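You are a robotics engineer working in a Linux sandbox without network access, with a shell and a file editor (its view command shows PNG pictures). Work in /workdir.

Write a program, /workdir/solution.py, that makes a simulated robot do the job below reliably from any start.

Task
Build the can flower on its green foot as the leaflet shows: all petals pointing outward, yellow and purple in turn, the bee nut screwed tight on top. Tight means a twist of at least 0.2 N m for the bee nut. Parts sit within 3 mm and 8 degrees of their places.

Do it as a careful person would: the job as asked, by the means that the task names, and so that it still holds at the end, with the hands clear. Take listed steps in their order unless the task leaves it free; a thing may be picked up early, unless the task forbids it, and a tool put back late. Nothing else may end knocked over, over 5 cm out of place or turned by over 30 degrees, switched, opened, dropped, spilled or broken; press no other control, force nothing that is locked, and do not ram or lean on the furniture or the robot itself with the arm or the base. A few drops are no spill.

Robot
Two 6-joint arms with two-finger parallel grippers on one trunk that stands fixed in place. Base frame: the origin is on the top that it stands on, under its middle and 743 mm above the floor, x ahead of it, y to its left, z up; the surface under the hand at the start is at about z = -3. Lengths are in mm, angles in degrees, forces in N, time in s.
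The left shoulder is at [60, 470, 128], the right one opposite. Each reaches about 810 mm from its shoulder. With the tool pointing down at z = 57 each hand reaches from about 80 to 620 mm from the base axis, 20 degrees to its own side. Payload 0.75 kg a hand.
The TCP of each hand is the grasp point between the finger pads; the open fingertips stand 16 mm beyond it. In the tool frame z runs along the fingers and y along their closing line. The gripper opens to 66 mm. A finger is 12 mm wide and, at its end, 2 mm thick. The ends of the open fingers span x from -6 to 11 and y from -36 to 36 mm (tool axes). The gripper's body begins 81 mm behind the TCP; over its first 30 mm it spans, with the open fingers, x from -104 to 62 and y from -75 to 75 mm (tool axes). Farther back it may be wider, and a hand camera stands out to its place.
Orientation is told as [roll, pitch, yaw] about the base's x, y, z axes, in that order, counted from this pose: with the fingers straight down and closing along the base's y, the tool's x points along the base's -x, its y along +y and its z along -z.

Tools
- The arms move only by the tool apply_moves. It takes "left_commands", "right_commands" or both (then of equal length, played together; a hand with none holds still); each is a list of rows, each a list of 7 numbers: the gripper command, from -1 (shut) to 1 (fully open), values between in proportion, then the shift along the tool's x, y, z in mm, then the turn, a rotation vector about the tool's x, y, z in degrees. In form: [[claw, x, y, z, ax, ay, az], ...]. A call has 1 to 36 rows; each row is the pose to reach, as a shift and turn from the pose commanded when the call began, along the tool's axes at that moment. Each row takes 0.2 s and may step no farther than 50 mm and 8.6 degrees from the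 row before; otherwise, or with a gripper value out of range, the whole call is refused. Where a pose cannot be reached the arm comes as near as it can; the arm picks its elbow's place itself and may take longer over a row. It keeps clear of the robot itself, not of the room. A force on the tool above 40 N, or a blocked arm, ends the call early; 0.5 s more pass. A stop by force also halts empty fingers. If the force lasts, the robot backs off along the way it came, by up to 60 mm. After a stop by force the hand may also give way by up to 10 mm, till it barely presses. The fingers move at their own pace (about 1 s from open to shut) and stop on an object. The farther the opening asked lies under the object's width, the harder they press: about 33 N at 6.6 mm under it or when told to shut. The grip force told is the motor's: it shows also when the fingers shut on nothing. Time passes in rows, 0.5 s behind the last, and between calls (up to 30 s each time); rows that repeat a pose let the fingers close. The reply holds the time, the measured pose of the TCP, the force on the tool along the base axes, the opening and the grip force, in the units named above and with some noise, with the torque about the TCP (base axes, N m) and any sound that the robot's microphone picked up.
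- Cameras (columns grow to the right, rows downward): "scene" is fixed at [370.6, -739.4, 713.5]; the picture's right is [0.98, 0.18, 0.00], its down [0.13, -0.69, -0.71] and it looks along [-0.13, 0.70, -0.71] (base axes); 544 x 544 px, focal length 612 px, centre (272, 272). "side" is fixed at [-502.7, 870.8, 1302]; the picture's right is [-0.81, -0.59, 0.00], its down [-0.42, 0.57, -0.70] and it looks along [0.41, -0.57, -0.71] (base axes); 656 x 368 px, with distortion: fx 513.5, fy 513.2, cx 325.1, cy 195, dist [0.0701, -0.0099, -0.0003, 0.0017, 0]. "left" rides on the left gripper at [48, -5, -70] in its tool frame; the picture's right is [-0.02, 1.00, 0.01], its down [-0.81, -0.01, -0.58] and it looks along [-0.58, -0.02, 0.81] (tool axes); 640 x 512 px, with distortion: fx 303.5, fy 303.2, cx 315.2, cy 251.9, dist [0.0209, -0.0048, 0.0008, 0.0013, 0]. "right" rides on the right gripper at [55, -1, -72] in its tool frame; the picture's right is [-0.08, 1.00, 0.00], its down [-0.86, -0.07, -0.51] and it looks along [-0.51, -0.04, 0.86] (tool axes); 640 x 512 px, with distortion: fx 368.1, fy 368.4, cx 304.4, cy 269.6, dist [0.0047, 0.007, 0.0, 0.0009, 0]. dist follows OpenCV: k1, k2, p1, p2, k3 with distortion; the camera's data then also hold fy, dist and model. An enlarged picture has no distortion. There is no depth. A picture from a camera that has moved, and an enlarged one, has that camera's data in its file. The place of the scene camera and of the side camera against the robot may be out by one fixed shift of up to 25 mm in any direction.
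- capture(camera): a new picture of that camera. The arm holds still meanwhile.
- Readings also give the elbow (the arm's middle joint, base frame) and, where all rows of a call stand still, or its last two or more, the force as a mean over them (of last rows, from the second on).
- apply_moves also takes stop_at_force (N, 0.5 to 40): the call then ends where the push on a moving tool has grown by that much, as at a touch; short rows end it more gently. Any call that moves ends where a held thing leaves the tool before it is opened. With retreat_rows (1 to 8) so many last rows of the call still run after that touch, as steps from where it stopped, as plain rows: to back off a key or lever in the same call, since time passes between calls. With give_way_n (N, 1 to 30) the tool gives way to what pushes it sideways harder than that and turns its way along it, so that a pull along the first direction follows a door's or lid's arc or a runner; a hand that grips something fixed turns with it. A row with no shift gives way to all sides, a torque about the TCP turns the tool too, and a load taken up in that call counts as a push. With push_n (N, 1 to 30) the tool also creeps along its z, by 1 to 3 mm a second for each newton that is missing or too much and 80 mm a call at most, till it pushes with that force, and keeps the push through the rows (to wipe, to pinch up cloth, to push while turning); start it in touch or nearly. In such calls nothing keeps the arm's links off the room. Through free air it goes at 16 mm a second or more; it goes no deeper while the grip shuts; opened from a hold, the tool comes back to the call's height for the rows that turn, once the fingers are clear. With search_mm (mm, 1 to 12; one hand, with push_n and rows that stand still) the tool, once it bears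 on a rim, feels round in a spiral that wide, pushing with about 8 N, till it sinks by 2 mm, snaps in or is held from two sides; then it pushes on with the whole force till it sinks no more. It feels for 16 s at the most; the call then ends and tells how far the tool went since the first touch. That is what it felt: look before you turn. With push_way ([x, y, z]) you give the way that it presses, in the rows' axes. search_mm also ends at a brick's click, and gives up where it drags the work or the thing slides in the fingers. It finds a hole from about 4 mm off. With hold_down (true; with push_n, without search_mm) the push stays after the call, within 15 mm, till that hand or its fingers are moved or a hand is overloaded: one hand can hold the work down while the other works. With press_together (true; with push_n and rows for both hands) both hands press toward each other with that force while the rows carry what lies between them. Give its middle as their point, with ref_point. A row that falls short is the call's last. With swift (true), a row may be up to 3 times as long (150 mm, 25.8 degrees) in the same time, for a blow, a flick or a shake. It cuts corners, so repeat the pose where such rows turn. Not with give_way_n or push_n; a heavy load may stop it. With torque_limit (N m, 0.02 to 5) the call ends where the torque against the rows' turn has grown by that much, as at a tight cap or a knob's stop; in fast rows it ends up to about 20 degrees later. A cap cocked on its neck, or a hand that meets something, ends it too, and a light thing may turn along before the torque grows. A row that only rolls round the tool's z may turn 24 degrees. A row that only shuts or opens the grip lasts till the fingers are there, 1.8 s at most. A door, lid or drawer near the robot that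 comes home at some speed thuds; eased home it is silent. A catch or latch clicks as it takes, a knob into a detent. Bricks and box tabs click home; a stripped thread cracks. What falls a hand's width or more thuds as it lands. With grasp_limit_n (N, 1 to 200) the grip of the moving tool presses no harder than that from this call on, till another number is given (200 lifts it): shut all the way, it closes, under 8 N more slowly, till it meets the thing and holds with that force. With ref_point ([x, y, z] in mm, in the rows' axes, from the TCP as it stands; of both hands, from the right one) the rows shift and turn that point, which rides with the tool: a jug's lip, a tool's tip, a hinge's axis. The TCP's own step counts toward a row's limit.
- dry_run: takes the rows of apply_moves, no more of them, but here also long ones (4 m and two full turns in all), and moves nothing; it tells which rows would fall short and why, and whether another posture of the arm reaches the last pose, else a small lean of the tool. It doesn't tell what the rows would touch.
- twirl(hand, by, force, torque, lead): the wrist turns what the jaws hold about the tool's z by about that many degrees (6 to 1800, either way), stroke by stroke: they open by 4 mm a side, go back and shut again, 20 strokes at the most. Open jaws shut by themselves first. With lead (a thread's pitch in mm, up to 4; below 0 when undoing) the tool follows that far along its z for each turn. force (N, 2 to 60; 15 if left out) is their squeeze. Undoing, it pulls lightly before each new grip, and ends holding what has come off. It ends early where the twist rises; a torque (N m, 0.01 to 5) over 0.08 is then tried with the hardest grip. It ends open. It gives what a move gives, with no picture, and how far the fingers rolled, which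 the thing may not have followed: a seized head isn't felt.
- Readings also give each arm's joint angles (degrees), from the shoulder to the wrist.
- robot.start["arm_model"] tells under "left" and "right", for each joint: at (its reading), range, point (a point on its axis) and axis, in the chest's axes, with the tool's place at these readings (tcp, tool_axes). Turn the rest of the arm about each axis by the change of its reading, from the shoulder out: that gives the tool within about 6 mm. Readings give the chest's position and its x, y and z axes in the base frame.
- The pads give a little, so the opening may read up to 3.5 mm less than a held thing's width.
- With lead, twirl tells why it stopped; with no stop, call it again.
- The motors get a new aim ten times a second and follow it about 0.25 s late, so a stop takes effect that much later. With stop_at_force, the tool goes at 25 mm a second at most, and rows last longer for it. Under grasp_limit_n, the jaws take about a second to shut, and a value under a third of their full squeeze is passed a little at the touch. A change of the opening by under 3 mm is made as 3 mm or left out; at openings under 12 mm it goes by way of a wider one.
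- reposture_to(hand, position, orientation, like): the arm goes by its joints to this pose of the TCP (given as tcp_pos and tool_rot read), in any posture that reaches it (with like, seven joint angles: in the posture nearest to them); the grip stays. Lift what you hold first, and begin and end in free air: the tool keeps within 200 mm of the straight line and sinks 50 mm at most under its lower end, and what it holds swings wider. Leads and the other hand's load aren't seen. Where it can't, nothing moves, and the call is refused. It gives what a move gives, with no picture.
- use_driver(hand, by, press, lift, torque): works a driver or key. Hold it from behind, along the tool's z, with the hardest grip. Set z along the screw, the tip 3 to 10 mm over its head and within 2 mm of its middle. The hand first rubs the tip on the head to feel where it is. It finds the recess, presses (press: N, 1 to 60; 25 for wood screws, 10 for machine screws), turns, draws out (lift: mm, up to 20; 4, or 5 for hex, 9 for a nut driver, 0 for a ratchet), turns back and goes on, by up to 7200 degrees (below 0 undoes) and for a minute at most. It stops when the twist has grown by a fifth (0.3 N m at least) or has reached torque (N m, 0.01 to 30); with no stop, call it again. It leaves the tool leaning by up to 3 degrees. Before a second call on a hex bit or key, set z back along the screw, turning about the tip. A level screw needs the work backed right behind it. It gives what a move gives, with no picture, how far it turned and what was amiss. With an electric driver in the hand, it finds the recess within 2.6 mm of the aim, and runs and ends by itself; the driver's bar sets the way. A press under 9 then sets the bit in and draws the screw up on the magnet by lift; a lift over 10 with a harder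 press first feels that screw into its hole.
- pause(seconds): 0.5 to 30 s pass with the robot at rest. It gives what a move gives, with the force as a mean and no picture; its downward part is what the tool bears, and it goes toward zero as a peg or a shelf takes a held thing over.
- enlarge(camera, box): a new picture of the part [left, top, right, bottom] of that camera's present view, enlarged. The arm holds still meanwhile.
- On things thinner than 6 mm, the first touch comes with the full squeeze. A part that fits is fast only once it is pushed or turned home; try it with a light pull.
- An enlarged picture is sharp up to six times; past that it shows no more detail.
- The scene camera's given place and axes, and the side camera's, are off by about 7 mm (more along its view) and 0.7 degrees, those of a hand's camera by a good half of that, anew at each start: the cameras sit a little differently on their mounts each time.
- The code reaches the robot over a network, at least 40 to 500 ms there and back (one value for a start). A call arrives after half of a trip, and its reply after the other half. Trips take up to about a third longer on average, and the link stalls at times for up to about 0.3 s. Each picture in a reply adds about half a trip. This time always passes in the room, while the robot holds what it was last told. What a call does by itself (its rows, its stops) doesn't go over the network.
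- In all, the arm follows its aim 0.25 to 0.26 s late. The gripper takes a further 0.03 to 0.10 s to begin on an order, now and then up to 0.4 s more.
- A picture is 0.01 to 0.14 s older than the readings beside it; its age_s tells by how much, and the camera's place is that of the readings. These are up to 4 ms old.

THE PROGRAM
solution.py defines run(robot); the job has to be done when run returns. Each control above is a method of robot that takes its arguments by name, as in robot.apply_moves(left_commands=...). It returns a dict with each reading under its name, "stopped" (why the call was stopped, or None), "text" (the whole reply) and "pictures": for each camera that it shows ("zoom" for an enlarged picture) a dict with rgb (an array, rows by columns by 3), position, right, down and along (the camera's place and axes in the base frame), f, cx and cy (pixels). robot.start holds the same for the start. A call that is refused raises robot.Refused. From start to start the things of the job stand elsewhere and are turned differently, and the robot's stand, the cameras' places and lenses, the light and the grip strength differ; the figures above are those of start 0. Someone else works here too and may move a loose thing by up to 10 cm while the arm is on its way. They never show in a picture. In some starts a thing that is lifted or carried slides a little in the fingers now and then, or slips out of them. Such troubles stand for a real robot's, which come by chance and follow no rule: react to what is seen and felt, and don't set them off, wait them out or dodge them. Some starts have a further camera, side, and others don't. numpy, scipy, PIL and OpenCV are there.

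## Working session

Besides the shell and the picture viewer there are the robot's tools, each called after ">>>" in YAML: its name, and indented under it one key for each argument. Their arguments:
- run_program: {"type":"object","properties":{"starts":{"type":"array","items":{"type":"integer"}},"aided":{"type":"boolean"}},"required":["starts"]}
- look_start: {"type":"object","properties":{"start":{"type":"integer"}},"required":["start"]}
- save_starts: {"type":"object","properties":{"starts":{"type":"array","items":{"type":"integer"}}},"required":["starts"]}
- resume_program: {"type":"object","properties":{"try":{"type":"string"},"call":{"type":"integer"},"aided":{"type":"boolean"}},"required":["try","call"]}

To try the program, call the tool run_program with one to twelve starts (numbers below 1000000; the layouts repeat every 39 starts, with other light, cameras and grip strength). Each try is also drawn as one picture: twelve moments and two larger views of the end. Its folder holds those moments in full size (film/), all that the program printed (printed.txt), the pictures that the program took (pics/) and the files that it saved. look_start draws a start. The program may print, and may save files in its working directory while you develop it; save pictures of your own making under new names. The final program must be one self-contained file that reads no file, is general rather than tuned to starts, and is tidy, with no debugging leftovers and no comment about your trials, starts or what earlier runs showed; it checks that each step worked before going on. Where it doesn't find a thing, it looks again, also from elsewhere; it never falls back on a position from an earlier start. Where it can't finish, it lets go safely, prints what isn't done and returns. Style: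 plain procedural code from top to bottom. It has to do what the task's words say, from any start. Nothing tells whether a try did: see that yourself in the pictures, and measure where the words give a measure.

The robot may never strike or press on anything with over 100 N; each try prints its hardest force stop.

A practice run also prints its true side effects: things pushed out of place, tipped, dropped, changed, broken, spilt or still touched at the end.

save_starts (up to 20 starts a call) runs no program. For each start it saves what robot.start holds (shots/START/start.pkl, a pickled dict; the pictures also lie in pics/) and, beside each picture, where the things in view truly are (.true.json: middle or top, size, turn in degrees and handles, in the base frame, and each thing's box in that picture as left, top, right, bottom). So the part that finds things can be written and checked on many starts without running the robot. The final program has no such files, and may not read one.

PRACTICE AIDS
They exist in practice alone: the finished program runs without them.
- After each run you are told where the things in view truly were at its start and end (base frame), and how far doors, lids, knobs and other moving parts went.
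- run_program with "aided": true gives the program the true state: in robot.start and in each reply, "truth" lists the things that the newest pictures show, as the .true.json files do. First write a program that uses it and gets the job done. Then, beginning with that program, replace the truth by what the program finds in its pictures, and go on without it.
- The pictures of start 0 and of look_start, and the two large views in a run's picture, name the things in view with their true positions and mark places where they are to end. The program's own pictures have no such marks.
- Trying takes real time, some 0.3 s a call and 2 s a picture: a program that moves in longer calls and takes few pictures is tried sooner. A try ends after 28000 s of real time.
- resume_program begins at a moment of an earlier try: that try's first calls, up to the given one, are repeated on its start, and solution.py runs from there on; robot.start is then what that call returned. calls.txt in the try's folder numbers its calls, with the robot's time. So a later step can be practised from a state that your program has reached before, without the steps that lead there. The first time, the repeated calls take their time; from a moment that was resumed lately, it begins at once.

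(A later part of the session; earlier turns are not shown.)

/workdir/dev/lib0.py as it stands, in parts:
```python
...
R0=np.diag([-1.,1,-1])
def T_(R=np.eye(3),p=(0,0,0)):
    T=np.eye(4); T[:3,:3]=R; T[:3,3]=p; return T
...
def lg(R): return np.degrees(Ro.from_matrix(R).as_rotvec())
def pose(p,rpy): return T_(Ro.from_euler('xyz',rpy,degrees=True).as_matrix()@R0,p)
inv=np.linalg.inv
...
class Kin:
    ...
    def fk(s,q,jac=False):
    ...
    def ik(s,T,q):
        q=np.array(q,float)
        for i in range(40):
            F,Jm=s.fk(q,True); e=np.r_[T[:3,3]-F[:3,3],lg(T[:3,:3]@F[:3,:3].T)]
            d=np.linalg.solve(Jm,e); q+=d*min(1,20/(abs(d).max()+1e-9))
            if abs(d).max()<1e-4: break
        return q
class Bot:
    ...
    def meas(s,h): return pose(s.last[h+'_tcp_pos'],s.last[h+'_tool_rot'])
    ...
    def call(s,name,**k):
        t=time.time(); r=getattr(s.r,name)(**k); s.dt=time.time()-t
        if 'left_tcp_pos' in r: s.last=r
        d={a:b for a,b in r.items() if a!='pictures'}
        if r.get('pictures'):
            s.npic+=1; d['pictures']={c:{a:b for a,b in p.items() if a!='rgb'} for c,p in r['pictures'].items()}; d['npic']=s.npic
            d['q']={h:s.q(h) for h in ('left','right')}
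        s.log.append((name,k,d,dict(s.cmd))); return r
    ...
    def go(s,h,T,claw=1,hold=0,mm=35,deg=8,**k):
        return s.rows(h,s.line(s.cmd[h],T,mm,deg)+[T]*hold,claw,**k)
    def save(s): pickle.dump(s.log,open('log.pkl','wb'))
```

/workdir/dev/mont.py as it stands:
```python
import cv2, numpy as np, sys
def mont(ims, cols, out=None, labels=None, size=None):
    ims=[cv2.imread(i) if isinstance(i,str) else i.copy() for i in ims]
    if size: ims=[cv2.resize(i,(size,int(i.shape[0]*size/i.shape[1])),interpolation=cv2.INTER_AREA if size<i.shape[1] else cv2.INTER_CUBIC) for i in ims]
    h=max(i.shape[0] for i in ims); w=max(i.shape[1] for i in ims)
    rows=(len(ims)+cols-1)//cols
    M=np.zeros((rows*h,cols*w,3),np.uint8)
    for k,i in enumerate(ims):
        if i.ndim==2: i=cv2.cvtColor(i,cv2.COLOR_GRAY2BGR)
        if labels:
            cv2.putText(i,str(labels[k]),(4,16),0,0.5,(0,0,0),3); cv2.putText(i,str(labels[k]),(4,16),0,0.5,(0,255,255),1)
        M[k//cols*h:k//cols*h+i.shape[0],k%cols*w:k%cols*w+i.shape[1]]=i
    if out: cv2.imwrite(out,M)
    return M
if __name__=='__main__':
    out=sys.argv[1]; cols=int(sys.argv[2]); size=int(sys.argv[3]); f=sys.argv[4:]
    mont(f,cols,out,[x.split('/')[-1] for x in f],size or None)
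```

>>> run_program:
  starts: [1]
  aided: true

```text
start 1: the program crashed; ended at 37 s after 37 calls; force stops 0; side effects: none; picture: runs/006_start1/film.png
truly, at the start (base frame, mm): flower foot middle [383.0, 240.0, 73.0], turned -94.0 degrees; long stem bead middle [190.0, -42.0, 10.0], turned 39.0 degrees; pair of leaves middle [338.0, 381.0, 5.0], turned -178.0 degrees; long stem bead middle [401.0, 143.0, 10.0], turned -24.0 degrees; large slotted disc middle [282.0, 61.0, 10.0], turned 6.0 degrees; spacer bead middle [233.0, 445.0, 6.0], turned 99.0 degrees; small slotted disc middle [139.0, 231.0, 10.0], turned 94.0 degrees; domed bead middle [499.0, 371.0, 5.0], turned -84.0 degrees; large petal middle [223.0, -149.0, 1.0], turned -68.0 degrees; large petal middle [259.0, 235.0, 1.0], turned 53.0 degrees; large petal middle [86.0, 66.0, 1.0], turned -32.0 degrees; large petal middle [489.0, -116.0, 1.0], turned 12.0 degrees; large petal middle [384.0, 33.0, 1.0], turned 45.0 degrees; large petal middle [362.0, -95.0, 1.0], turned -5.0 degrees; small petal middle [270.0, 517.0, 9.0], turned 102.0 degrees; small petal middle [405.0, 570.0, 9.0], turned 48.0 degrees
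truly, at the end (base frame, mm): flower foot middle [383.0, 240.0, 73.0], turned -94.0 degrees; long stem bead middle [190.0, -42.0, 10.0], turned 39.0 degrees; pair of leaves middle [338.0, 381.0, 5.0], turned -178.0 degrees; long stem bead middle [401.0, 143.0, 10.0], turned -24.0 degrees; large slotted disc middle [282.0, 61.0, 10.0], turned 6.0 degrees; spacer bead middle [233.0, 445.0, 6.0], turned 99.0 degrees; small slotted disc middle [139.0, 231.0, 10.0], turned 94.0 degrees; domed bead middle [499.0, 371.0, 5.0], turned -84.0 degrees; large petal middle [223.0, -149.0, 1.0], turned -68.0 degrees; large petal middle [259.0, 235.0, 1.0], turned 53.0 degrees; large petal middle [86.0, 66.0, 1.0], turned -32.0 degrees; large petal middle [489.0, -116.0, 1.0], turned 12.0 degrees; large petal middle [384.0, 33.0, 1.0], turned 45.0 degrees; large petal middle [362.0, -95.0, 1.0], turned -5.0 degrees; small petal middle [270.0, 517.0, 9.0], turned 102.0 degrees; small petal middle [405.0, 570.0, 9.0], turned 48.0 degrees
66 0.79 0.26 0.02 0.17] F [ 2.3  2.3 -4.1]
far-1 t 24.8 1.1 err [ -3.03  -4.24 -10.89] dq [-0.19  0.36  1.39  0.16 -0.08 -0.03] F [ 1.4  1.8 -4.5]
a -2.75 t 25.5 0.7 err [-0.89 -3.24 -7.19] dq [-0.14  0.11  1.14 -0.09 -0.43  0.12] F [ 5.   5.9 -0.8]
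a -2.50 t 26.3 0.7 err [ 0.67 -2.99 -3.43] dq [-0.29 -0.14  0.89 -0.04 -0.48 -0.03] F [ 1.7  0.9 -1.9]
a -2.25 t 27.1 0.6 err [ 0.95 -1.81 -0.4 ] dq [-0.24 -0.39  0.64 -0.09 -0.63  0.02] F [2.3 3.4 0.3]
a -2.00 t 27.9 0.9 err [ 1.75 -0.88  3.09] dq [-0.29 -0.64  0.29  0.06 -0.68 -0.03] F [ 0.  -1.5 -0.3]
a -1.75 t 28.7 0.7 err [0.97 0.3  5.44] dq [-0.14 -0.79  0.04  0.11 -0.43 -0.08] F [-2.4 -2.3  0. ]
a -1.50 t 29.4 0.7 err [1.   1.01 7.56] dq [ 0.01 -0.94 -0.01 -0.04 -0.48 -0.03] F [1.1 0.7 3.4]
a -1.25 t 30.2 0.7 err [2.25 0.07 7.65] dq [-0.24 -0.89 -0.16  0.11 -0.33 -0.28] F [1.5 1.2 3.2]
a -1.00 t 31.1 0.8 err [1.81 0.57 6.89] dq [-0.29 -0.84 -0.11  0.16 -0.38 -0.13] F [0.5 0.1 3.1]
a -0.90 t 32.0 0.6 err [1.96 0.   6.82] dq [-0.19 -0.94  0.09  0.06 -0.48  0.07] F [-0.2  0.3  2. ]
a -0.80 t 32.7 0.5 err [ 2.32 -0.16  6.34] dq [-0.19 -0.74 -0.01 -0.04 -0.38 -0.03] F [-0.1  1.   3.1]
a -0.70 t 33.5 0.8 err [1.97 0.69 6.66] dq [-0.19 -0.84 -0.01  0.16 -0.48 -0.13] F [ 0.5 -0.1  3. ]
a -0.60 t 34.3 0.7 err [ 1.12 -0.56  5.47] dq [-0.19 -0.94  0.29 -0.04 -0.48  0.07] F [-0.7 -3.   1.3]
a -0.50 t 35.1 0.6 err [ 1.78 -1.2   4.57] dq [-0.19 -0.84  0.29 -0.14 -0.48  0.07] F [2.3 2.5 4.5]
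a 0.00 t 35.8 0.6 err [ 2.4 -0.3  6.9] dq [-0.19 -1.04  0.19 -0.14 -0.58 -0.03] F [1.8 1.1 4.1]
Traceback (most recent call last):
  File "solution.py", line 19, in run
    b.rows(h,[K.fk(q0+(-1)**i*1.5*(1-i/14)) for i in range(15)],1); show('dither')
    ~~~~~~^^^^^^^^^^^^^^^^^^^^^^^^^^^^^^^^^^^^^^^^^^^^^^^^^^^^^^^^
  File "/workdir/dev/lib0.py", line 54, in rows
    r=s.call('apply_moves',**{h+'_commands':rows},**k)
  File "/workdir/dev/lib0.py", line 41, in call
    t=time.time(); r=getattr(s.r,name)(**k); s.dt=time.time()-t
                     ~~~~~~~~~~~~~~~~~^^^^^
Refused: row 2 steps farther than a row can; nothing moved
```

```bash
cd /workdir && head -26 runs/006_start1/printed.txt
```

```text
go t 1.4 1.1 err [ 0.1  3.  -3.1] dq [ 0.11  1.06 -1.01  0.16  0.62  0.07] F [ 8.6 13.   0.1]
[[ 0.    0.   -0.    0.31]
 [ 0.    0.    0.   -0.09]
 [ 0.    0.   -0.    0.11]
 [ 0.    0.    0.    0.  ]]
pause t 2.9 1.0 err [-0.6  2.  -3.3] dq [ 0.11  0.86 -0.61  0.16  0.42  0.07] F [ 9.4 12.3  0.7]
pause t 4.5 1.1 err [-0.6  2.  -3.3] dq [ 0.11  0.86 -0.61  0.16  0.42  0.07] F [ 8.4 12.   0.6]
pause t 6.0 1.1 err [-0.6  2.  -3.3] dq [ 0.11  0.86 -0.61  0.16  0.42  0.07] F [ 8.6 11.5  1.1]
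pause5 t 11.6 3.9 err [-0.6  2.  -3.3] dq [ 0.11  0.86 -0.61  0.16  0.42  0.07] F [ 8.9 12.4  0.5]
far1 t 12.9 1.2 err [1.51 3.6  6.15] dq [ 0.11 -0.54 -0.61 -0.14 -0.18  0.07] F [-0.1 -0.1  2.8]
a 2.75 t 13.7 0.6 err [-1.58  2.75  3.22] dq [ 0.36 -0.29 -0.26  0.01  0.07  0.22] F [1.4 3.6 3. ]
a 2.50 t 14.4 0.6 err [-2.38  1.14  0.35] dq [ 0.31 -0.04 -0.01  0.06  0.12  0.27] F [1.2 1.7 0.7]
a 2.25 t 15.2 0.6 err [-2.77 -0.43 -2.76] dq [0.26 0.21 0.24 0.11 0.17 0.22] F [-0.8 -1.5 -0.6]
a 2.00 t 15.9 0.6 err [-4.35 -1.47 -5.61] dq [0.31 0.46 0.49 0.16 0.22 0.37] F [-2.  -0.8 -3.2]
a 1.75 t 16.7 0.6 err [-3.83 -1.86 -8.3 ] dq [0.26 0.71 0.64 0.01 0.07 0.32] F [ 0.9  1.2 -4.3]
a 1.50 t 17.4 0.7 err [-3.41 -2.22 -8.93] dq [ 0.11  0.66  0.89  0.16 -0.18  0.17] F [ 1.7  2.5 -3.6]
a 1.25 t 18.2 0.6 err [-3.68 -2.13 -8.99] dq [ 0.16  0.71  0.84  0.11 -0.13  0.12] F [ 2.3  2.8 -4.7]
a 1.00 t 18.9 0.5 err [-3.14 -1.91 -8.2 ] dq [ 0.21  0.56  0.79  0.06 -0.08  0.17] F [ 2.   4.6 -3.4]
a 0.90 t 19.7 0.5 err [-3.12 -1.47 -8.21] dq [0.11 0.66 0.59 0.16 0.02 0.17] F [-1.6  0.3 -5. ]
a 0.80 t 20.4 0.5 err [-2.9  -0.82 -7.93] dq [ 0.21  0.66  0.59  0.06 -0.08  0.17] F [ 3.3  4.9 -2.6]
a 0.70 t 21.2 0.6 err [-2.98 -0.86 -8.25] dq [0.21 0.76 0.49 0.06 0.02 0.27] F [-0.6  0.6 -6. ]
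a 0.60 t 21.9 0.6 err [-2.76 -1.4  -7.78] dq [0.21 0.66 0.49 0.06 0.02 0.27] F [ 2.5  3.6 -4.4]
a 0.50 t 22.7 0.8 err [-3.64 -1.54 -8.82] dq [0.21 0.76 0.59 0.16 0.12 0.27] F [ 0.4  0.7 -4.7]
a 0.00 t 23.4 0.7 err [-3.7 -2.2 -9.2] dq [0.11 0.66 0.79 0.26 0.02 0.17] F [ 2.3  2.3 -4.1]
far-1 t 24.8 1.1 err [ -3.03  -4.24 -10.89] dq [-0.19  0.36  1.39  0.16 -0.08 -0.03] F [ 1.4  1.8 -4.5]
a -2.75 t 25.5 0.7 err [-0.89 -3.24 -7.19] dq [-0.14  0.11  1.14 -0.09 -0.43  0.12] F [ 5.   5.9 -0.8]
```

```bash
cd /workdir && cat >> dev/lib0.py <<'E'
import cv2
def camT(p): return T_(Ro.from_matrix(np.array([p['right'],p['down'],p['along']]).T).as_matrix(),p['position'])
def proj(p,X,T=None):
    T=camT(p) if T is None else T
    c=(np.atleast_2d(X)-T[:3,3])@T[:3,:3]
    Km=np.array([[p['f'],0,p['cx']],[0,p.get('fy',p['f']),p['cy']],[0,0,1]])
    return cv2.projectPoints(c.astype(float),np.zeros(3),np.zeros(3),Km,np.array(p.get('dist',[0]*5),float))[0][:,0]
def blob_near(p,uv,hue,tol=12,smin=70):
    hsv=cv2.cvtColor(cv2.GaussianBlur(p['rgb'],(0,0),1),cv2.COLOR_RGB2HSV).astype(int)
    m=(abs((hsv[...,0]-hue+90)%180-90)<tol)&(hsv[...,1]>smin)&(hsv[...,2]>60) if hue>=0 else hsv[...,2]>1.25*np.median(hsv[:250,:,2])
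    n,l,st,c=cv2.connectedComponentsWithStats(m.astype(np.uint8))
    ok=[i for i in range(1,n) if st[i,4]>60]
    if not ok: return uv
    i=min(ok,key=lambda i:np.linalg.norm(c[i]-uv))
    return st[i,:2]+st[i,2:4]/2 if np.linalg.norm(c[i]-uv)<70 else uv
def zoom_at(b,h,X,size,hue):
    p=b.call('capture',camera=h)['pictures'][h]
    uv=blob_near(p,proj(p,X)[0],hue); r=max(43,p['f']*size/2/((X-p['position'])@p['along'])); r=min(r,255)
    u=np.clip(uv[0],r*1.25,640-r*1.25); v=np.clip(uv[1],r,512-r)
    return b.call('enlarge',camera=h,box=[int(u-r*1.25),int(v-r),int(u+r*1.25),int(v+r)])
E
cat > solution.py <<'E'
import sys; sys.path.insert(0,'/workdir/dev')
from lib0 import *
def run(robot):
    b=Bot(robot); h='right'; K=b.kin[h]
    b.go('left',pose([330,480,230],[0,0,0]))
    C={h:inv(b.meas(h))@camT(b.call('capture',camera=h)['pictures'][h]) for h in ('left','right')}
    rng=np.random.default_rng(0)
    def view(h,X,rpy,dist,up=-0.3):
        T=pose([0,0,0],rpy); Tc=T@C[h]; d=Tc[:3,2]+up*Tc[:3,1]; d/=np.linalg.norm(d)
        T[:3,3]=X-d*dist-Tc[:3,3]; return T
    X=np.array([282,61,10.])
    for i in range(30):
        while 1:
            T=view(h,X,[rng.uniform(-25,25),rng.uniform(-25,25),-70+i*7],rng.uniform(150,230))
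            q=K.ik(T,b.q(h))
            if T[2,3]>70 and T[1,3]<110 and (q>K.rng[:,0]+8).all() and (q<K.rng[:,1]-5).all() and abs(K.fk(q)-T).max()<.1 and (T[:3,3]-T[:3,2]*90)[1]<90: break
        b.go(h,T,hold=3); zoom_at(b,h,X,110,14); print('disc',b.npic,b.q(h))
    T=view(h,X,[0,0,0],160); b.go(h,T); q0=K.ik(T,b.q(h))
    for a in (-3,0,1,2,1,0.5,0,-.5,-1,-2,-1,0,1):
        b.go(h,K.fk(q0+a*np.array([1,1,-1,1,1,1])),hold=2); zoom_at(b,h,X,110,14); print('small',b.npic,b.q(h))
    b.save()
    for name,X,size,hue,yaws in (('purple',[362,-95,5],90,135,(-5,85,-95,175)),('yellow',[384,33,5],90,27,(-45,45)),('bead',[190,-42,10],40,60,(180,)),):
        X=np.array(X,float)
        for yaw in yaws:
            for pitch,dist in ((-50,200),(0,135),(25,135)):
                T=view(h,X,[0,pitch,yaw],dist,up=-.3 if pitch>-40 else -0.1); T[2,3]=max(T[2,3],50)
                if name=='bead' and pitch>0 or yaw==175 and pitch<0 or yaw==-95 and pitch<0 or name=='yellow' and pitch<0: continue
                U=b.cmd[h].copy(); U[2,3]=170; V=T.copy(); V[2,3]=170
                y0=Ro.from_matrix(U[:3,:3]@R0).as_euler('xyz',degrees=True)[2]
                if abs(y0-yaw)>10: b.go(h,U); b.go(h,pose(V[:3,3],[0,0,(y0+yaw)/2])); b.go(h,V)
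                b.go(h,T,hold=3); zoom_at(b,h,X,size,hue); print(name,yaw,pitch,b.npic,b.q(h),T[:3,3])
    b.save()
E
```

```text
(no output)
```

>>> run_program:
  starts: [1]
  aided: true

```text
start 1: the program ran to its end; ended at 157 s after 199 calls; force stops 3, the hardest at 61 N; side effects: none; picture: runs/007_start1/film.png
truly, at the start (base frame, mm): flower foot middle [383.0, 240.0, 73.0], turned -94.0 degrees; long stem bead middle [190.0, -42.0, 10.0], turned 39.0 degrees; pair of leaves middle [338.0, 381.0, 5.0], turned -178.0 degrees; long stem bead middle [401.0, 143.0, 10.0], turned -24.0 degrees; large slotted disc middle [282.0, 61.0, 10.0], turned 6.0 degrees; spacer bead middle [233.0, 445.0, 6.0], turned 99.0 degrees; small slotted disc middle [139.0, 231.0, 10.0], turned 94.0 degrees; domed bead middle [499.0, 371.0, 5.0], turned -84.0 degrees; large petal middle [223.0, -149.0, 1.0], turned -68.0 degrees; large petal middle [259.0, 235.0, 1.0], turned 53.0 degrees; large petal middle [86.0, 66.0, 1.0], turned -32.0 degrees; large petal middle [489.0, -116.0, 1.0], turned 12.0 degrees; large petal middle [384.0, 33.0, 1.0], turned 45.0 degrees; large petal middle [362.0, -95.0, 1.0], turned -5.0 degrees; small petal middle [270.0, 517.0, 9.0], turned 102.0 degrees; small petal middle [405.0, 570.0, 9.0], turned 48.0 degrees
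truly, at the end (base frame, mm): flower foot middle [383.0, 240.0, 73.0], turned -94.0 degrees; long stem bead middle [190.0, -42.0, 10.0], turned 39.0 degrees; pair of leaves middle [338.0, 381.0, 5.0], turned -178.0 degrees; long stem bead middle [401.0, 143.0, 10.0], turned -24.0 degrees; large slotted disc middle [267.0, 36.0, 10.0], turned 7.0 degrees; spacer bead middle [233.0, 445.0, 6.0], turned 99.0 degrees; small slotted disc middle [139.0, 231.0, 10.0], turned 94.0 degrees; domed bead middle [499.0, 371.0, 5.0], turned -84.0 degrees; large petal middle [223.0, -149.0, 1.0], turned -68.0 degrees; large petal middle [259.0, 235.0, 1.0], turned 53.0 degrees; large petal middle [86.0, 66.0, 1.0], turned -32.0 degrees; large petal middle [489.0, -116.0, 1.0], turned 12.0 degrees; large petal middle [363.0, 54.0, 13.0], turned 62.0 degrees; large petal middle [351.0, -70.0, 13.0], turned -4.0 degrees; small petal middle [270.0, 517.0, 9.0], turned 102.0 degrees; small petal middle [405.0, 570.0, 9.0], turned 48.0 degrees
45.4]
disc 56 [ 59.7  36.4  61.1  14.9  78.2 -55.1]
disc 58 [ 55.   29.   69.5  19.5  75.  -68.2]
disc 60 [ 52.4  34.   63.2  24.9  79.9 -78.2]
disc 62 [ 75.6  34.8  66.4 -16.7  70.6 -54.5]
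small 64 [ 68.3  61.5  15.7  -4.8 103.7  43.8]
small 66 [71.4 54.3 34.2 -3.  96.9 47. ]
small 68 [72.  53.  37.  -2.3 96.  47.9]
small 70 [73.1 52.1 39.7 -1.7 95.4 48.8]
small 72 [72.2 52.3 37.7 -2.  96.  48.1]
small 74 [71.8 52.3 36.9 -2.2 96.1 47.6]
small 76 [71.4 52.4 34.8 -2.7 96.3 47.2]
small 78 [70.7 53.3 32.4 -3.1 97.2 46.7]
small 80 [70.3 53.7 30.8 -3.2 97.7 46.2]
small 82 [69.3 56.  25.2 -4.  99.7 45.1]
small 84 [70.2 55.3 28.8 -3.6 98.5 46.1]
small 86 [71.2 54.9 32.2 -2.8 97.7 47.1]
small 88 [72.2 54.  34.8 -2.3 97.2 48.1]
purple -5 -50 90 [ 77.9  19.  117.3 -73.8  45.3 113.4] [255.21 -66.99  50.  ]
purple -5 0 92 [52.8 43.3 54.5 -3.3 84.4 34.6] [371.64 -85.82  62.5 ]
purple -5 25 94 [ 49.9  63.6  17.5   2.9 111.3  32.4] [395.03 -87.86  53.39]
STOPPED stopped in row 5 (right hand): the force on the tool passed its limit at 47 N (the readings are from after the stop); the commanded pose is now the measured one
purple 85 -50 96 [  21.7   27.2  110.1   66.8   53.3 -138.5] [ 333.99 -201.79   50.  ]
purple 85 0 98 [ 55.7  33.   81.3 -10.3  58.7 -47.6] [352.82 -85.36  62.5 ]
purple 85 25 100 [ 63.6  51.2  51.8 -27.3  89.8 -37. ] [354.86 -61.97  53.39]
purple -95 0 102 [ 53.   33.7  78.3  -9.6  59.8 128.8] [ 371.18 -104.64   62.5 ]
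purple -95 25 104 [41.5 29.  94.3 25.9 41.6 93.2] [ 369.14 -128.03   53.39]
purple 175 0 106 [  54.3   31.4   83.2  -10.3   57.9 -139. ] [ 352.36 -104.18   62.5 ]
purple 175 25 108 [ 62.4  24.2 107.4 -53.3  33.7 -94. ] [ 328.97 -102.14   53.39]
yellow -45 0 110 [ 63.3  55.9  37.6 -12.7  80.7  76.4] [397.29  33.84  62.5 ]
yellow -45 25 112 [57.8 67.6 14.  -0.1 94.9 69.8] [413.89  17.24  53.39]
yellow 45 0 114 [ 70.5  50.3  50.8 -27.4  70.4  -1. ] [383.16  46.29  62.5 ]
yellow 45 25 116 [ 70.3  67.2  18.8 -26.9  91.9  -7.2] [399.76  62.89  53.39]
STOPPED stopped in row 4 (right hand): the force on the tool passed its limit at 61 N (the readings are from after the stop); the commanded pose is now the measured one
bead 180 -50 118 [  53.5   39.2   74.4    1.6   86.5 -157.5] [298.82 -60.6   50.  ]
STOPPED stopped in row 7 (right hand): the force on the tool passed its limit at 46 N (the readings are from after the stop); the commanded pose is now the measured one
bead 180 0 120 [  64.9   12.   123.1  -34.7   29.6 -115.4] [181.2  -51.99  67.5 ]
```

View /workdir/runs/007_start1/film.png

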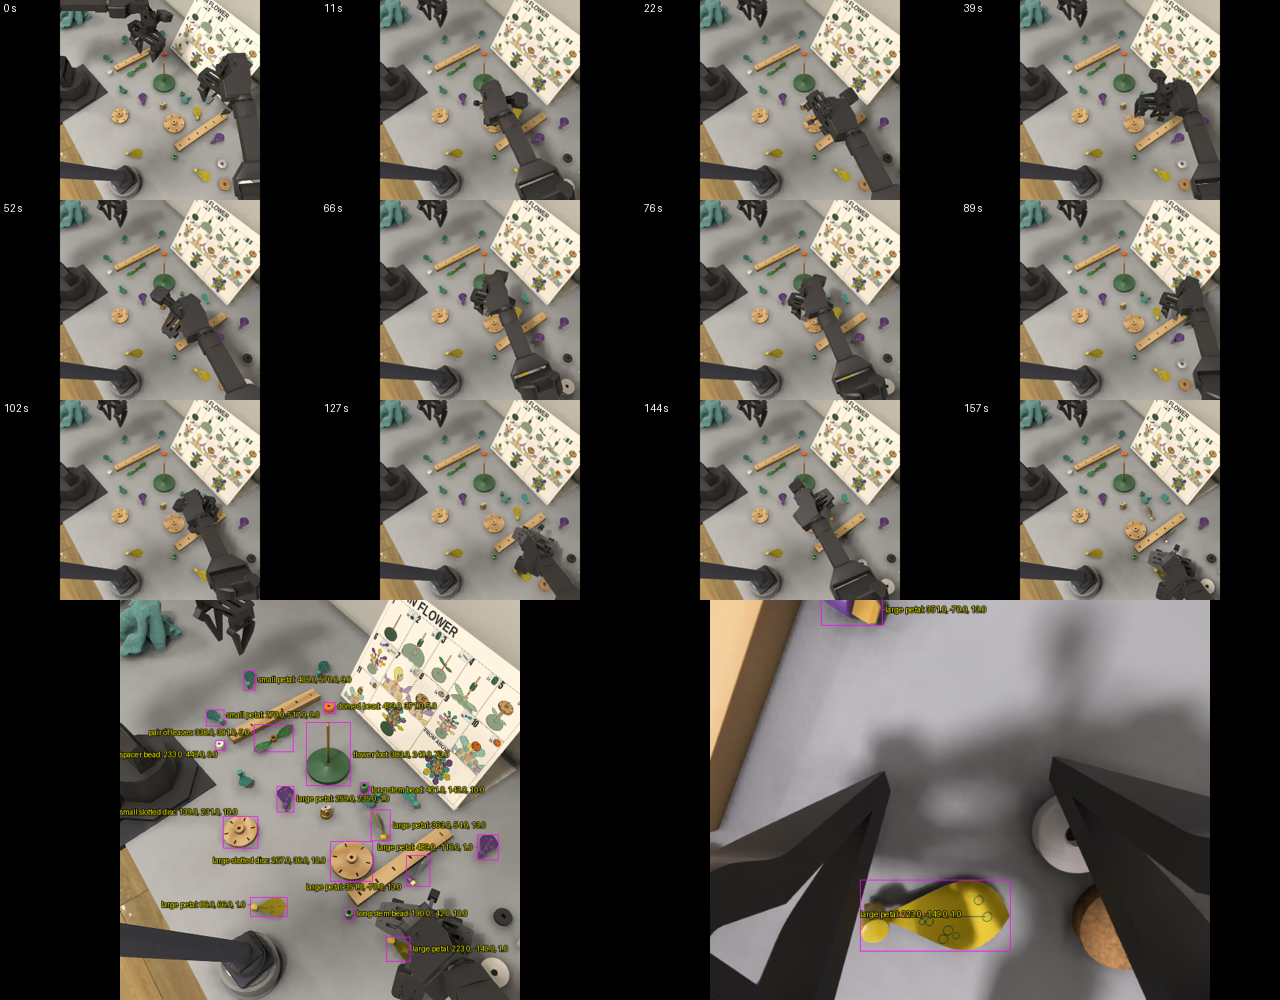

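```bash
cd /workdir && P=runs/007_start1/pics; python3 dev/mont.py view/a.png 4 400 $P/{004,030,066,090,092,094,096,098,100,102,104,106,108,110,114,120}_zoom.png
```

```text
[ WARN:0@0.007] global loadsave.cpp:275 findDecoder imread_('runs/007_start1/pics/004_zoom.png'): can't open/read file: check file path/integrity
[ WARN:0@0.015] global loadsave.cpp:275 findDecoder imread_('runs/007_start1/pics/066_zoom.png'): can't open/read file: check file path/integrity
[ WARN:0@0.022] global loadsave.cpp:275 findDecoder imread_('runs/007_start1/pics/092_zoom.png'): can't open/read file: check file path/integrity
[ WARN:0@0.022] global loadsave.cpp:275 findDecoder imread_('runs/007_start1/pics/094_zoom.png'): can't open/read file: check file path/integrity
[ WARN:0@0.022] global loadsave.cpp:275 findDecoder imread_('runs/007_start1/pics/096_zoom.png'): can't open/read file: check file path/integrity
[ WARN:0@0.022] global loadsave.cpp:275 findDecoder imread_('runs/007_start1/pics/098_zoom.png'): can't open/read file: check file path/integrity
[ WARN:0@0.030] global loadsave.cpp:275 findDecoder imread_('runs/007_start1/pics/102_zoom.png'): can't open/read file: check file path/integrity
[ WARN:0@0.030] global loadsave.cpp:275 findDecoder imread_('runs/007_start1/pics/104_zoom.png'): can't open/read file: check file path/integrity
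[ WARN:0@0.030] global loadsave.cpp:275 findDecoder imread_('runs/007_start1/pics/106_zoom.png'): can't open/read file: check file path/integrity
[ WARN:0@0.037] global loadsave.cpp:275 findDecoder imread_('runs/007_start1/pics/110_zoom.png'): can't open/read file: check file path/integrity
[ WARN:0@0.044] global loadsave.cpp:275 findDecoder imread_('runs/007_start1/pics/120_zoom.png'): can't open/read file: check file path/integrity
Traceback (most recent call last):
  File "/workdir/dev/mont.py", line 17, in <module>
    mont(f,cols,out,[x.split('/')[-1] for x in f],size or None)
    ~~~~^^^^^^^^^^^^^^^^^^^^^^^^^^^^^^^^^^^^^^^^^^^^^^^^^^^^^^^
  File "/workdir/dev/mont.py", line 4, in mont
    if size: ims=[cv2.resize(i,(size,int(i.shape[0]*size/i.shape[1])),interpolation=cv2.INTER_AREA if size<i.shape[1] else cv2.INTER_CUBIC) for i in ims]
                                         ^^^^^^^
AttributeError: 'NoneType' object has no attribute 'shape'
```

View /workdir/view/a.png

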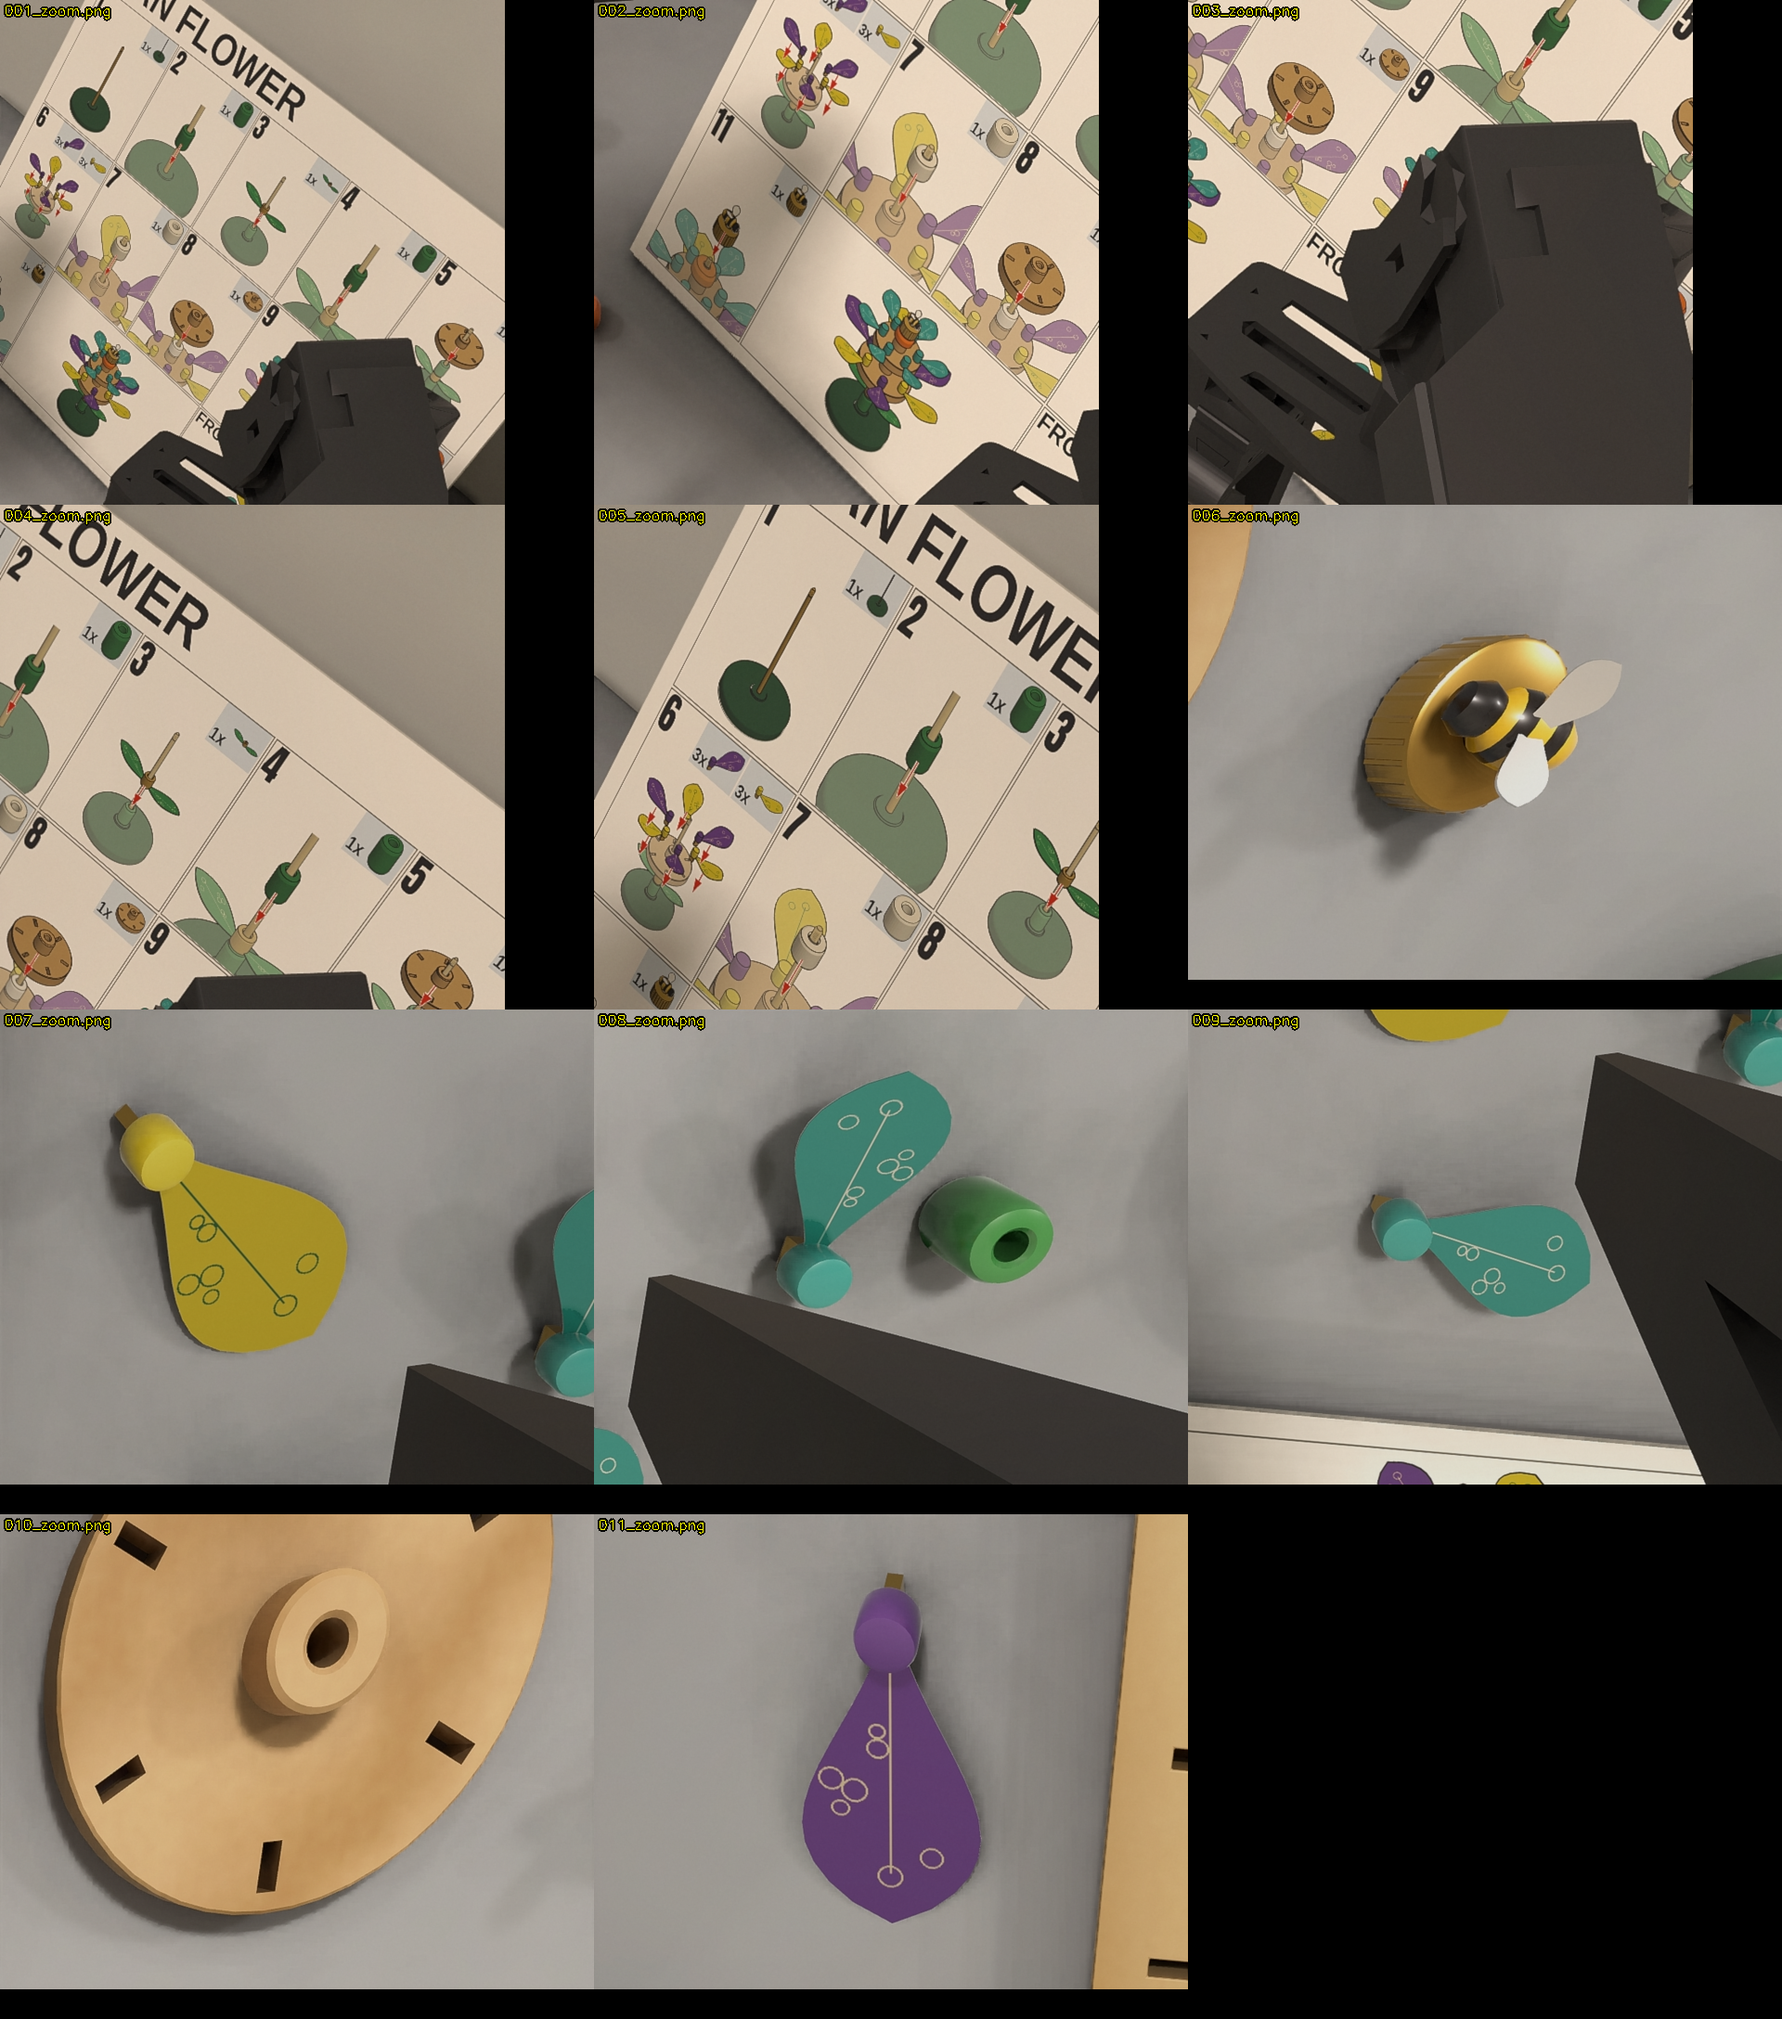

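```bash
cd /workdir && ls runs/007_start1/pics/*.png | wc -l; ls runs/007_start1/pics/*zoom.png | xargs -n1 basename | tr '\n' ' '; df -h /workdir /tmp | cat; python3 - <<'E'
import pickle
L=pickle.load(open('runs/007_start1/log.pkl','rb'))
prev={}
for i,(n,k,d,c) in enumerate(L):
    if d.get('stopped'): print(i,d['t'],d['stopped'],d['right_tcp_pos'],d['right_tool_rot'],d['right_ft_force'],d['right_joint angles'], L[i-1][2].get('right_joint angles'))
    s=[(t['name'],t['centre'],t['tilt']) for t in d.get('truth',[])]
    for x in s:
        if str(x) not in prev and i>0: print(i,d.get('t'),n,x,d.get('right_tcp_pos'))
        prev[str(x)]=1
print(set(a for l in L for a in l[2]))
E
```

```text
124
007_zoom.png 010_zoom.png 013_zoom.png 017_zoom.png 020_zoom.png 023_zoom.png 027_zoom.png 030_zoom.png 033_zoom.png 037_zoom.png 040_zoom.png 043_zoom.png 047_zoom.png 050_zoom.png 053_zoom.png 057_zoom.png 060_zoom.png 063_zoom.png 067_zoom.png 070_zoom.png 073_zoom.png 077_zoom.png 080_zoom.png 083_zoom.png 087_zoom.png 090_zoom.png 093_zoom.png 097_zoom.png 100_zoom.png 103_zoom.png 108_zoom.png 111_zoom.png 114_zoom.png 118_zoom.png 121_zoom.png 124_zoom.png 127_zoom.png 131_zoom.png 134_zoom.png 137_zoom.png 140_zoom.png 144_zoom.png 147_zoom.png 150_zoom.png 154_zoom.png 157_zoom.png 164_zoom.png 167_zoom.png 171_zoom.png 178_zoom.png 181_zoom.png 188_zoom.png 192_zoom.png 199_zoom.png 202_zoom.png 209_zoom.png 212_zoom.png 219_zoom.png 222_zoom.png Filesystem      Size  Used Avail Use% Mounted on
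/dev/vda        252G  1.7G   80G   3% /
/dev/vda        252G  1.7G   80G   3% /
146 96.9 stopped in row 5 (right hand): the force on the tool passed its limit at 47 N (the readings are from after the stop); the commanded pose is now the measured one [403.4, -174.3, 17.3] [-15.6, -47.4, 119.3] [1.0, 0.4, -0.7] [21.7, 27.2, 0.0, 110.1, 66.8, 53.3, -138.5] [23.3, 15.3, 0.0, 111.4, 58.9, 55.5, -128.6]
149 99.6 apply_moves ('large petal', [354.0, -77.0, 1.0], 24) [373.7, -63.8, 28.1]
152 101.8 apply_moves ('large petal', [352.0, -74.0, 10.0], 60) [375.2, -41.0, 29.1]
155 103.4 apply_moves ('large petal', [351.0, -68.0, 13.0], 90) [344.6, -41.0, 116.7]
173 128.6 apply_moves ('large petal', [351.0, -70.0, 13.0], 90) [337.5, -91.0, 117.9]
176 137.1 apply_moves ('large petal', [385.0, 35.0, 1.0], 23) [368.9, 48.1, 34.8]
179 138.4 apply_moves ('large petal', [366.0, 52.0, 13.0], 90) [384.8, 45.4, 31.9]
182 139.9 apply_moves ('large petal', [363.0, 54.0, 13.0], 90) [337.0, 45.1, 94.8]
185 145.6 apply_moves ('large slotted disc', [293.0, 71.0, 10.0], 0) [340.9, 63.9, 39.7]
188 146.9 apply_moves ('large slotted disc', [301.0, 80.0, 10.0], 0) [348.6, 69.3, 32.7]
191 148.6 apply_moves ('large slotted disc', [267.0, 36.0, 10.0], 0) [296.2, 29.0, 80.0]
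194 155.0 stopped in row 4 (right hand): the force on the tool passed its limit at 61 N (the readings are from after the stop); the commanded pose is now the measured one [318.2, -111.1, 15.0] [6.6, -19.1, -150.5] [10.0, 12.9, 3.3] [53.5, 39.2, 0.0, 74.4, 1.6, 86.5, -157.5] [54.4, 30.6, 0.0, 81.6, 1.6, 86.6, -159.7]
197 157.1 stopped in row 7 (right hand): the force on the tool passed its limit at 46 N (the readings are from after the stop); the commanded pose is now the measured one [279.4, -133.8, 16.6] [2.0, 25.4, -151.1] [-3.4, -7.9, 0.5] [64.9, 12.0, 0.0, 123.1, -34.7, 29.6, -115.4] None
{'2.73 times; it has an f, cx and cy of its own', '2.63 times; it has an f, cx and cy of its own', '1.55 times; it has an f, cx and cy of its own', 'pictures', 'right_finger_gap', '3.15 times; it has an f, cx and cy of its own', '2.32 times; it has an f, cx and cy of its own', 'stopped in row 7 (right hand)', 'left_mean force', 'right hand out of reach, approached as far as the arm can', '2.19 times; it has an f, cx and cy of its own', 'left_elbow', '1.67 times; it has an f, cx and cy of its own', 'text', 'right_mean force', 't', '2.22 times; it has an f, cx and cy of its own', '3.22 times; it has an f, cx and cy of its own', 'right_joint angles', '2.16 times; it has an f, cx and cy of its own', 'truth', '2.87 times; it has an f, cx and cy of its own', '2.61 times; it has an f, cx and cy of its own', '4.42 times; it has an f, cx and cy of its own', 'left_finger_gap', 'right_ft_force', '2.41 times; it has an f, cx and cy of its own', 'right_ft_torque', '2.33 times; it has an f, cx and cy of its own', "left joints allow a turn about the tool's z of", '5.95 times; it has an f, cx and cy of its own', 'npic', '3.17 times; it has an f, cx and cy of its own', '2.35 times; it has an f, cx and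 cy of its own', 'left_ft_torque', '1.69 times; it has an f, cx and cy of its own', 'left_tcp_pos', '1.97 times; it has an f, cx and cy of its own', '2.62 times; it has an f, cx and cy of its own', '2.36 times; it has an f, cx and cy of its own', '2.18 times; it has an f, cx and cy of its own', '2.37 times; it has an f, cx and cy of its own', 'right_gripper_force', '2.34 times; it has an f, cx and cy of its own', '2.02 times; it has an f, cx and cy of its own', '2.83 times; it has an f, cx and cy of its own', '2.28 times; it has an f, cx and cy of its own', '2.38 times; it has an f, cx and cy of its own', 'left_ft_force', '2.66 times; it has an f, cx and cy of its own', 'stopped', 'stopped in row 5 (right hand)', '2.48 times; it has an f, cx and cy of its own', 'left_joint angles', '3.06 times; it has an f, cx and cy of its own', 'chest axes', 'stopped in row 4 (right hand)', '2.07 times; it has an f, cx and cy of its own', '2.96 times; it has an f, cx and cy of its own', '3.12 times; it has an f, cx and cy of its own', '2.06 times; it has an f, cx and cy of its own', 'left_gripper_force', '2.27 times; it has an f, cx and cy of its own', '2.30 times; it has an f, cx and cy of its own', 'right_tool_rot', "right joints allow a turn about the tool's z of", 'taken', '1.99 times; it has an f, cx and cy of its own', '2.65 times; it has an f, cx and cy of its own', 'right_elbow', '2.11 times; it has an f, cx and cy of its own', 'chest position', '3.03 times; it has an f, cx and cy of its own', '1.79 times; it has an f, cx and cy of its own', '2.88 times; it has an f, cx and cy of its own', 'right_tcp_pos', 'arm_model', '2.26 times; it has an f, cx and cy of its own', 'left_tool_rot', 'stops so far', 'q'}
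```

```bash
cd /workdir && python3 - <<'E'
import sys; sys.path.insert(0,'dev')
from lib0 import *
L=pickle.load(open('runs/007_start1/log.pkl','rb'))
for i,(n,k,d,c) in enumerate(L[:148]):
    if n=='apply_moves' and (i%9==2 or i>90 or 'out of' in d['text']):
        M=pose(d['right_tcp_pos'],d['right_tool_rot'])
        print(i,M[:3,3]-c['right'][:3,3],lg(M[:3,:3]@c['right'][:3,:3].T),[l for l in d['text'].split('\n') if 'out of' in l or 'stops' in l])
print([d['text'] for n,k,d,c in L if 'taken' in d][0])
E
P=runs/007_start1/pics; python3 dev/mont.py view/a.png 4 400 $P/{007,030,147,150,154,157,167,178,181,188,199,202}_zoom.png
```

```text
91 [-1.62 -1.1   2.99] [-0.08 -0.17  0.41] []
94 [-8.04 -5.54 -5.99] [-3.8  -2.46 23.93] ['right hand out of reach, approached as far as the arm can: row 15 (row 15: the arm is stretched; short by 5.0 mm and 8.0 degrees)']
95 [-30.52   6.79 -19.98] [-5.67  0.23 23.71] ['right hand out of reach, approached as far as the arm can: row 1 (row 1: the arm is stretched; short by 6.0 mm and 0.0 degrees)']
98 [-32.64 -12.52 -25.97] [-6.21  0.12 24.15] []
101 [-29.36 -17.69 -22.05] [-5.56 -0.12 23.73] []
104 [-29.83 -22.66 -22.41] [-5.5  -0.29 23.81] []
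107 [-32.56 -18.59 -19.15] [-5.4   0.11 23.83] []
110 [-33.71 -15.91 -17.85] [-5.3   0.17 23.89] []
113 [-33.34 -10.42 -11.07] [-4.42 -0.52 23.9 ] []
116 [-31.26  -7.73  -9.92] [-4.48 -0.58 23.76] []
119 [-32.86  -4.75  -8.69] [-4.38 -0.4  23.83] []
122 [-31.49   1.43  -7.39] [-4.45 -0.5  23.83] []
125 [-30.16  -3.55 -13.79] [-4.85 -0.6  23.81] []
128 [-30.94 -10.22 -21.77] [-5.57  0.06 23.84] []
131 [-30.76 -14.69 -21.15] [-5.54 -0.22 23.72] []
134 [ 28.19 -11.51  -3.9 ] [-4.92 -0.22 23.56] []
137 [23.16 37.82  2.8 ] [-4.   -0.47 23.49] []
140 [11.27 43.86  6.41] [ -2.54 -13.55  23.92] ['right hand out of reach, approached as far as the arm can: row 3 (row 3: the arm is stretched; short by 7.0 mm and 7.0 degrees)']
143 [  4.47  38.36 -98.7 ] [ -3.55 -12.14  24.19] ['right hand out of reach, approached as far as the arm can: row 2 (row 2: the arm is stretched; short by 29.0 mm and 0.0 degrees)']
144 [ 53.81  27.29 -90.8 ] [ -2.94 -12.49  23.86] []
145 [ 53.31  25.99 -83.7 ] [ -2.51 -13.51  24.2 ] []
146 [ 69.41  27.49 -32.7 ] [ -0.36 -10.66  22.48] ['stops so far: 1, the hardest at 47 N']
taken
```

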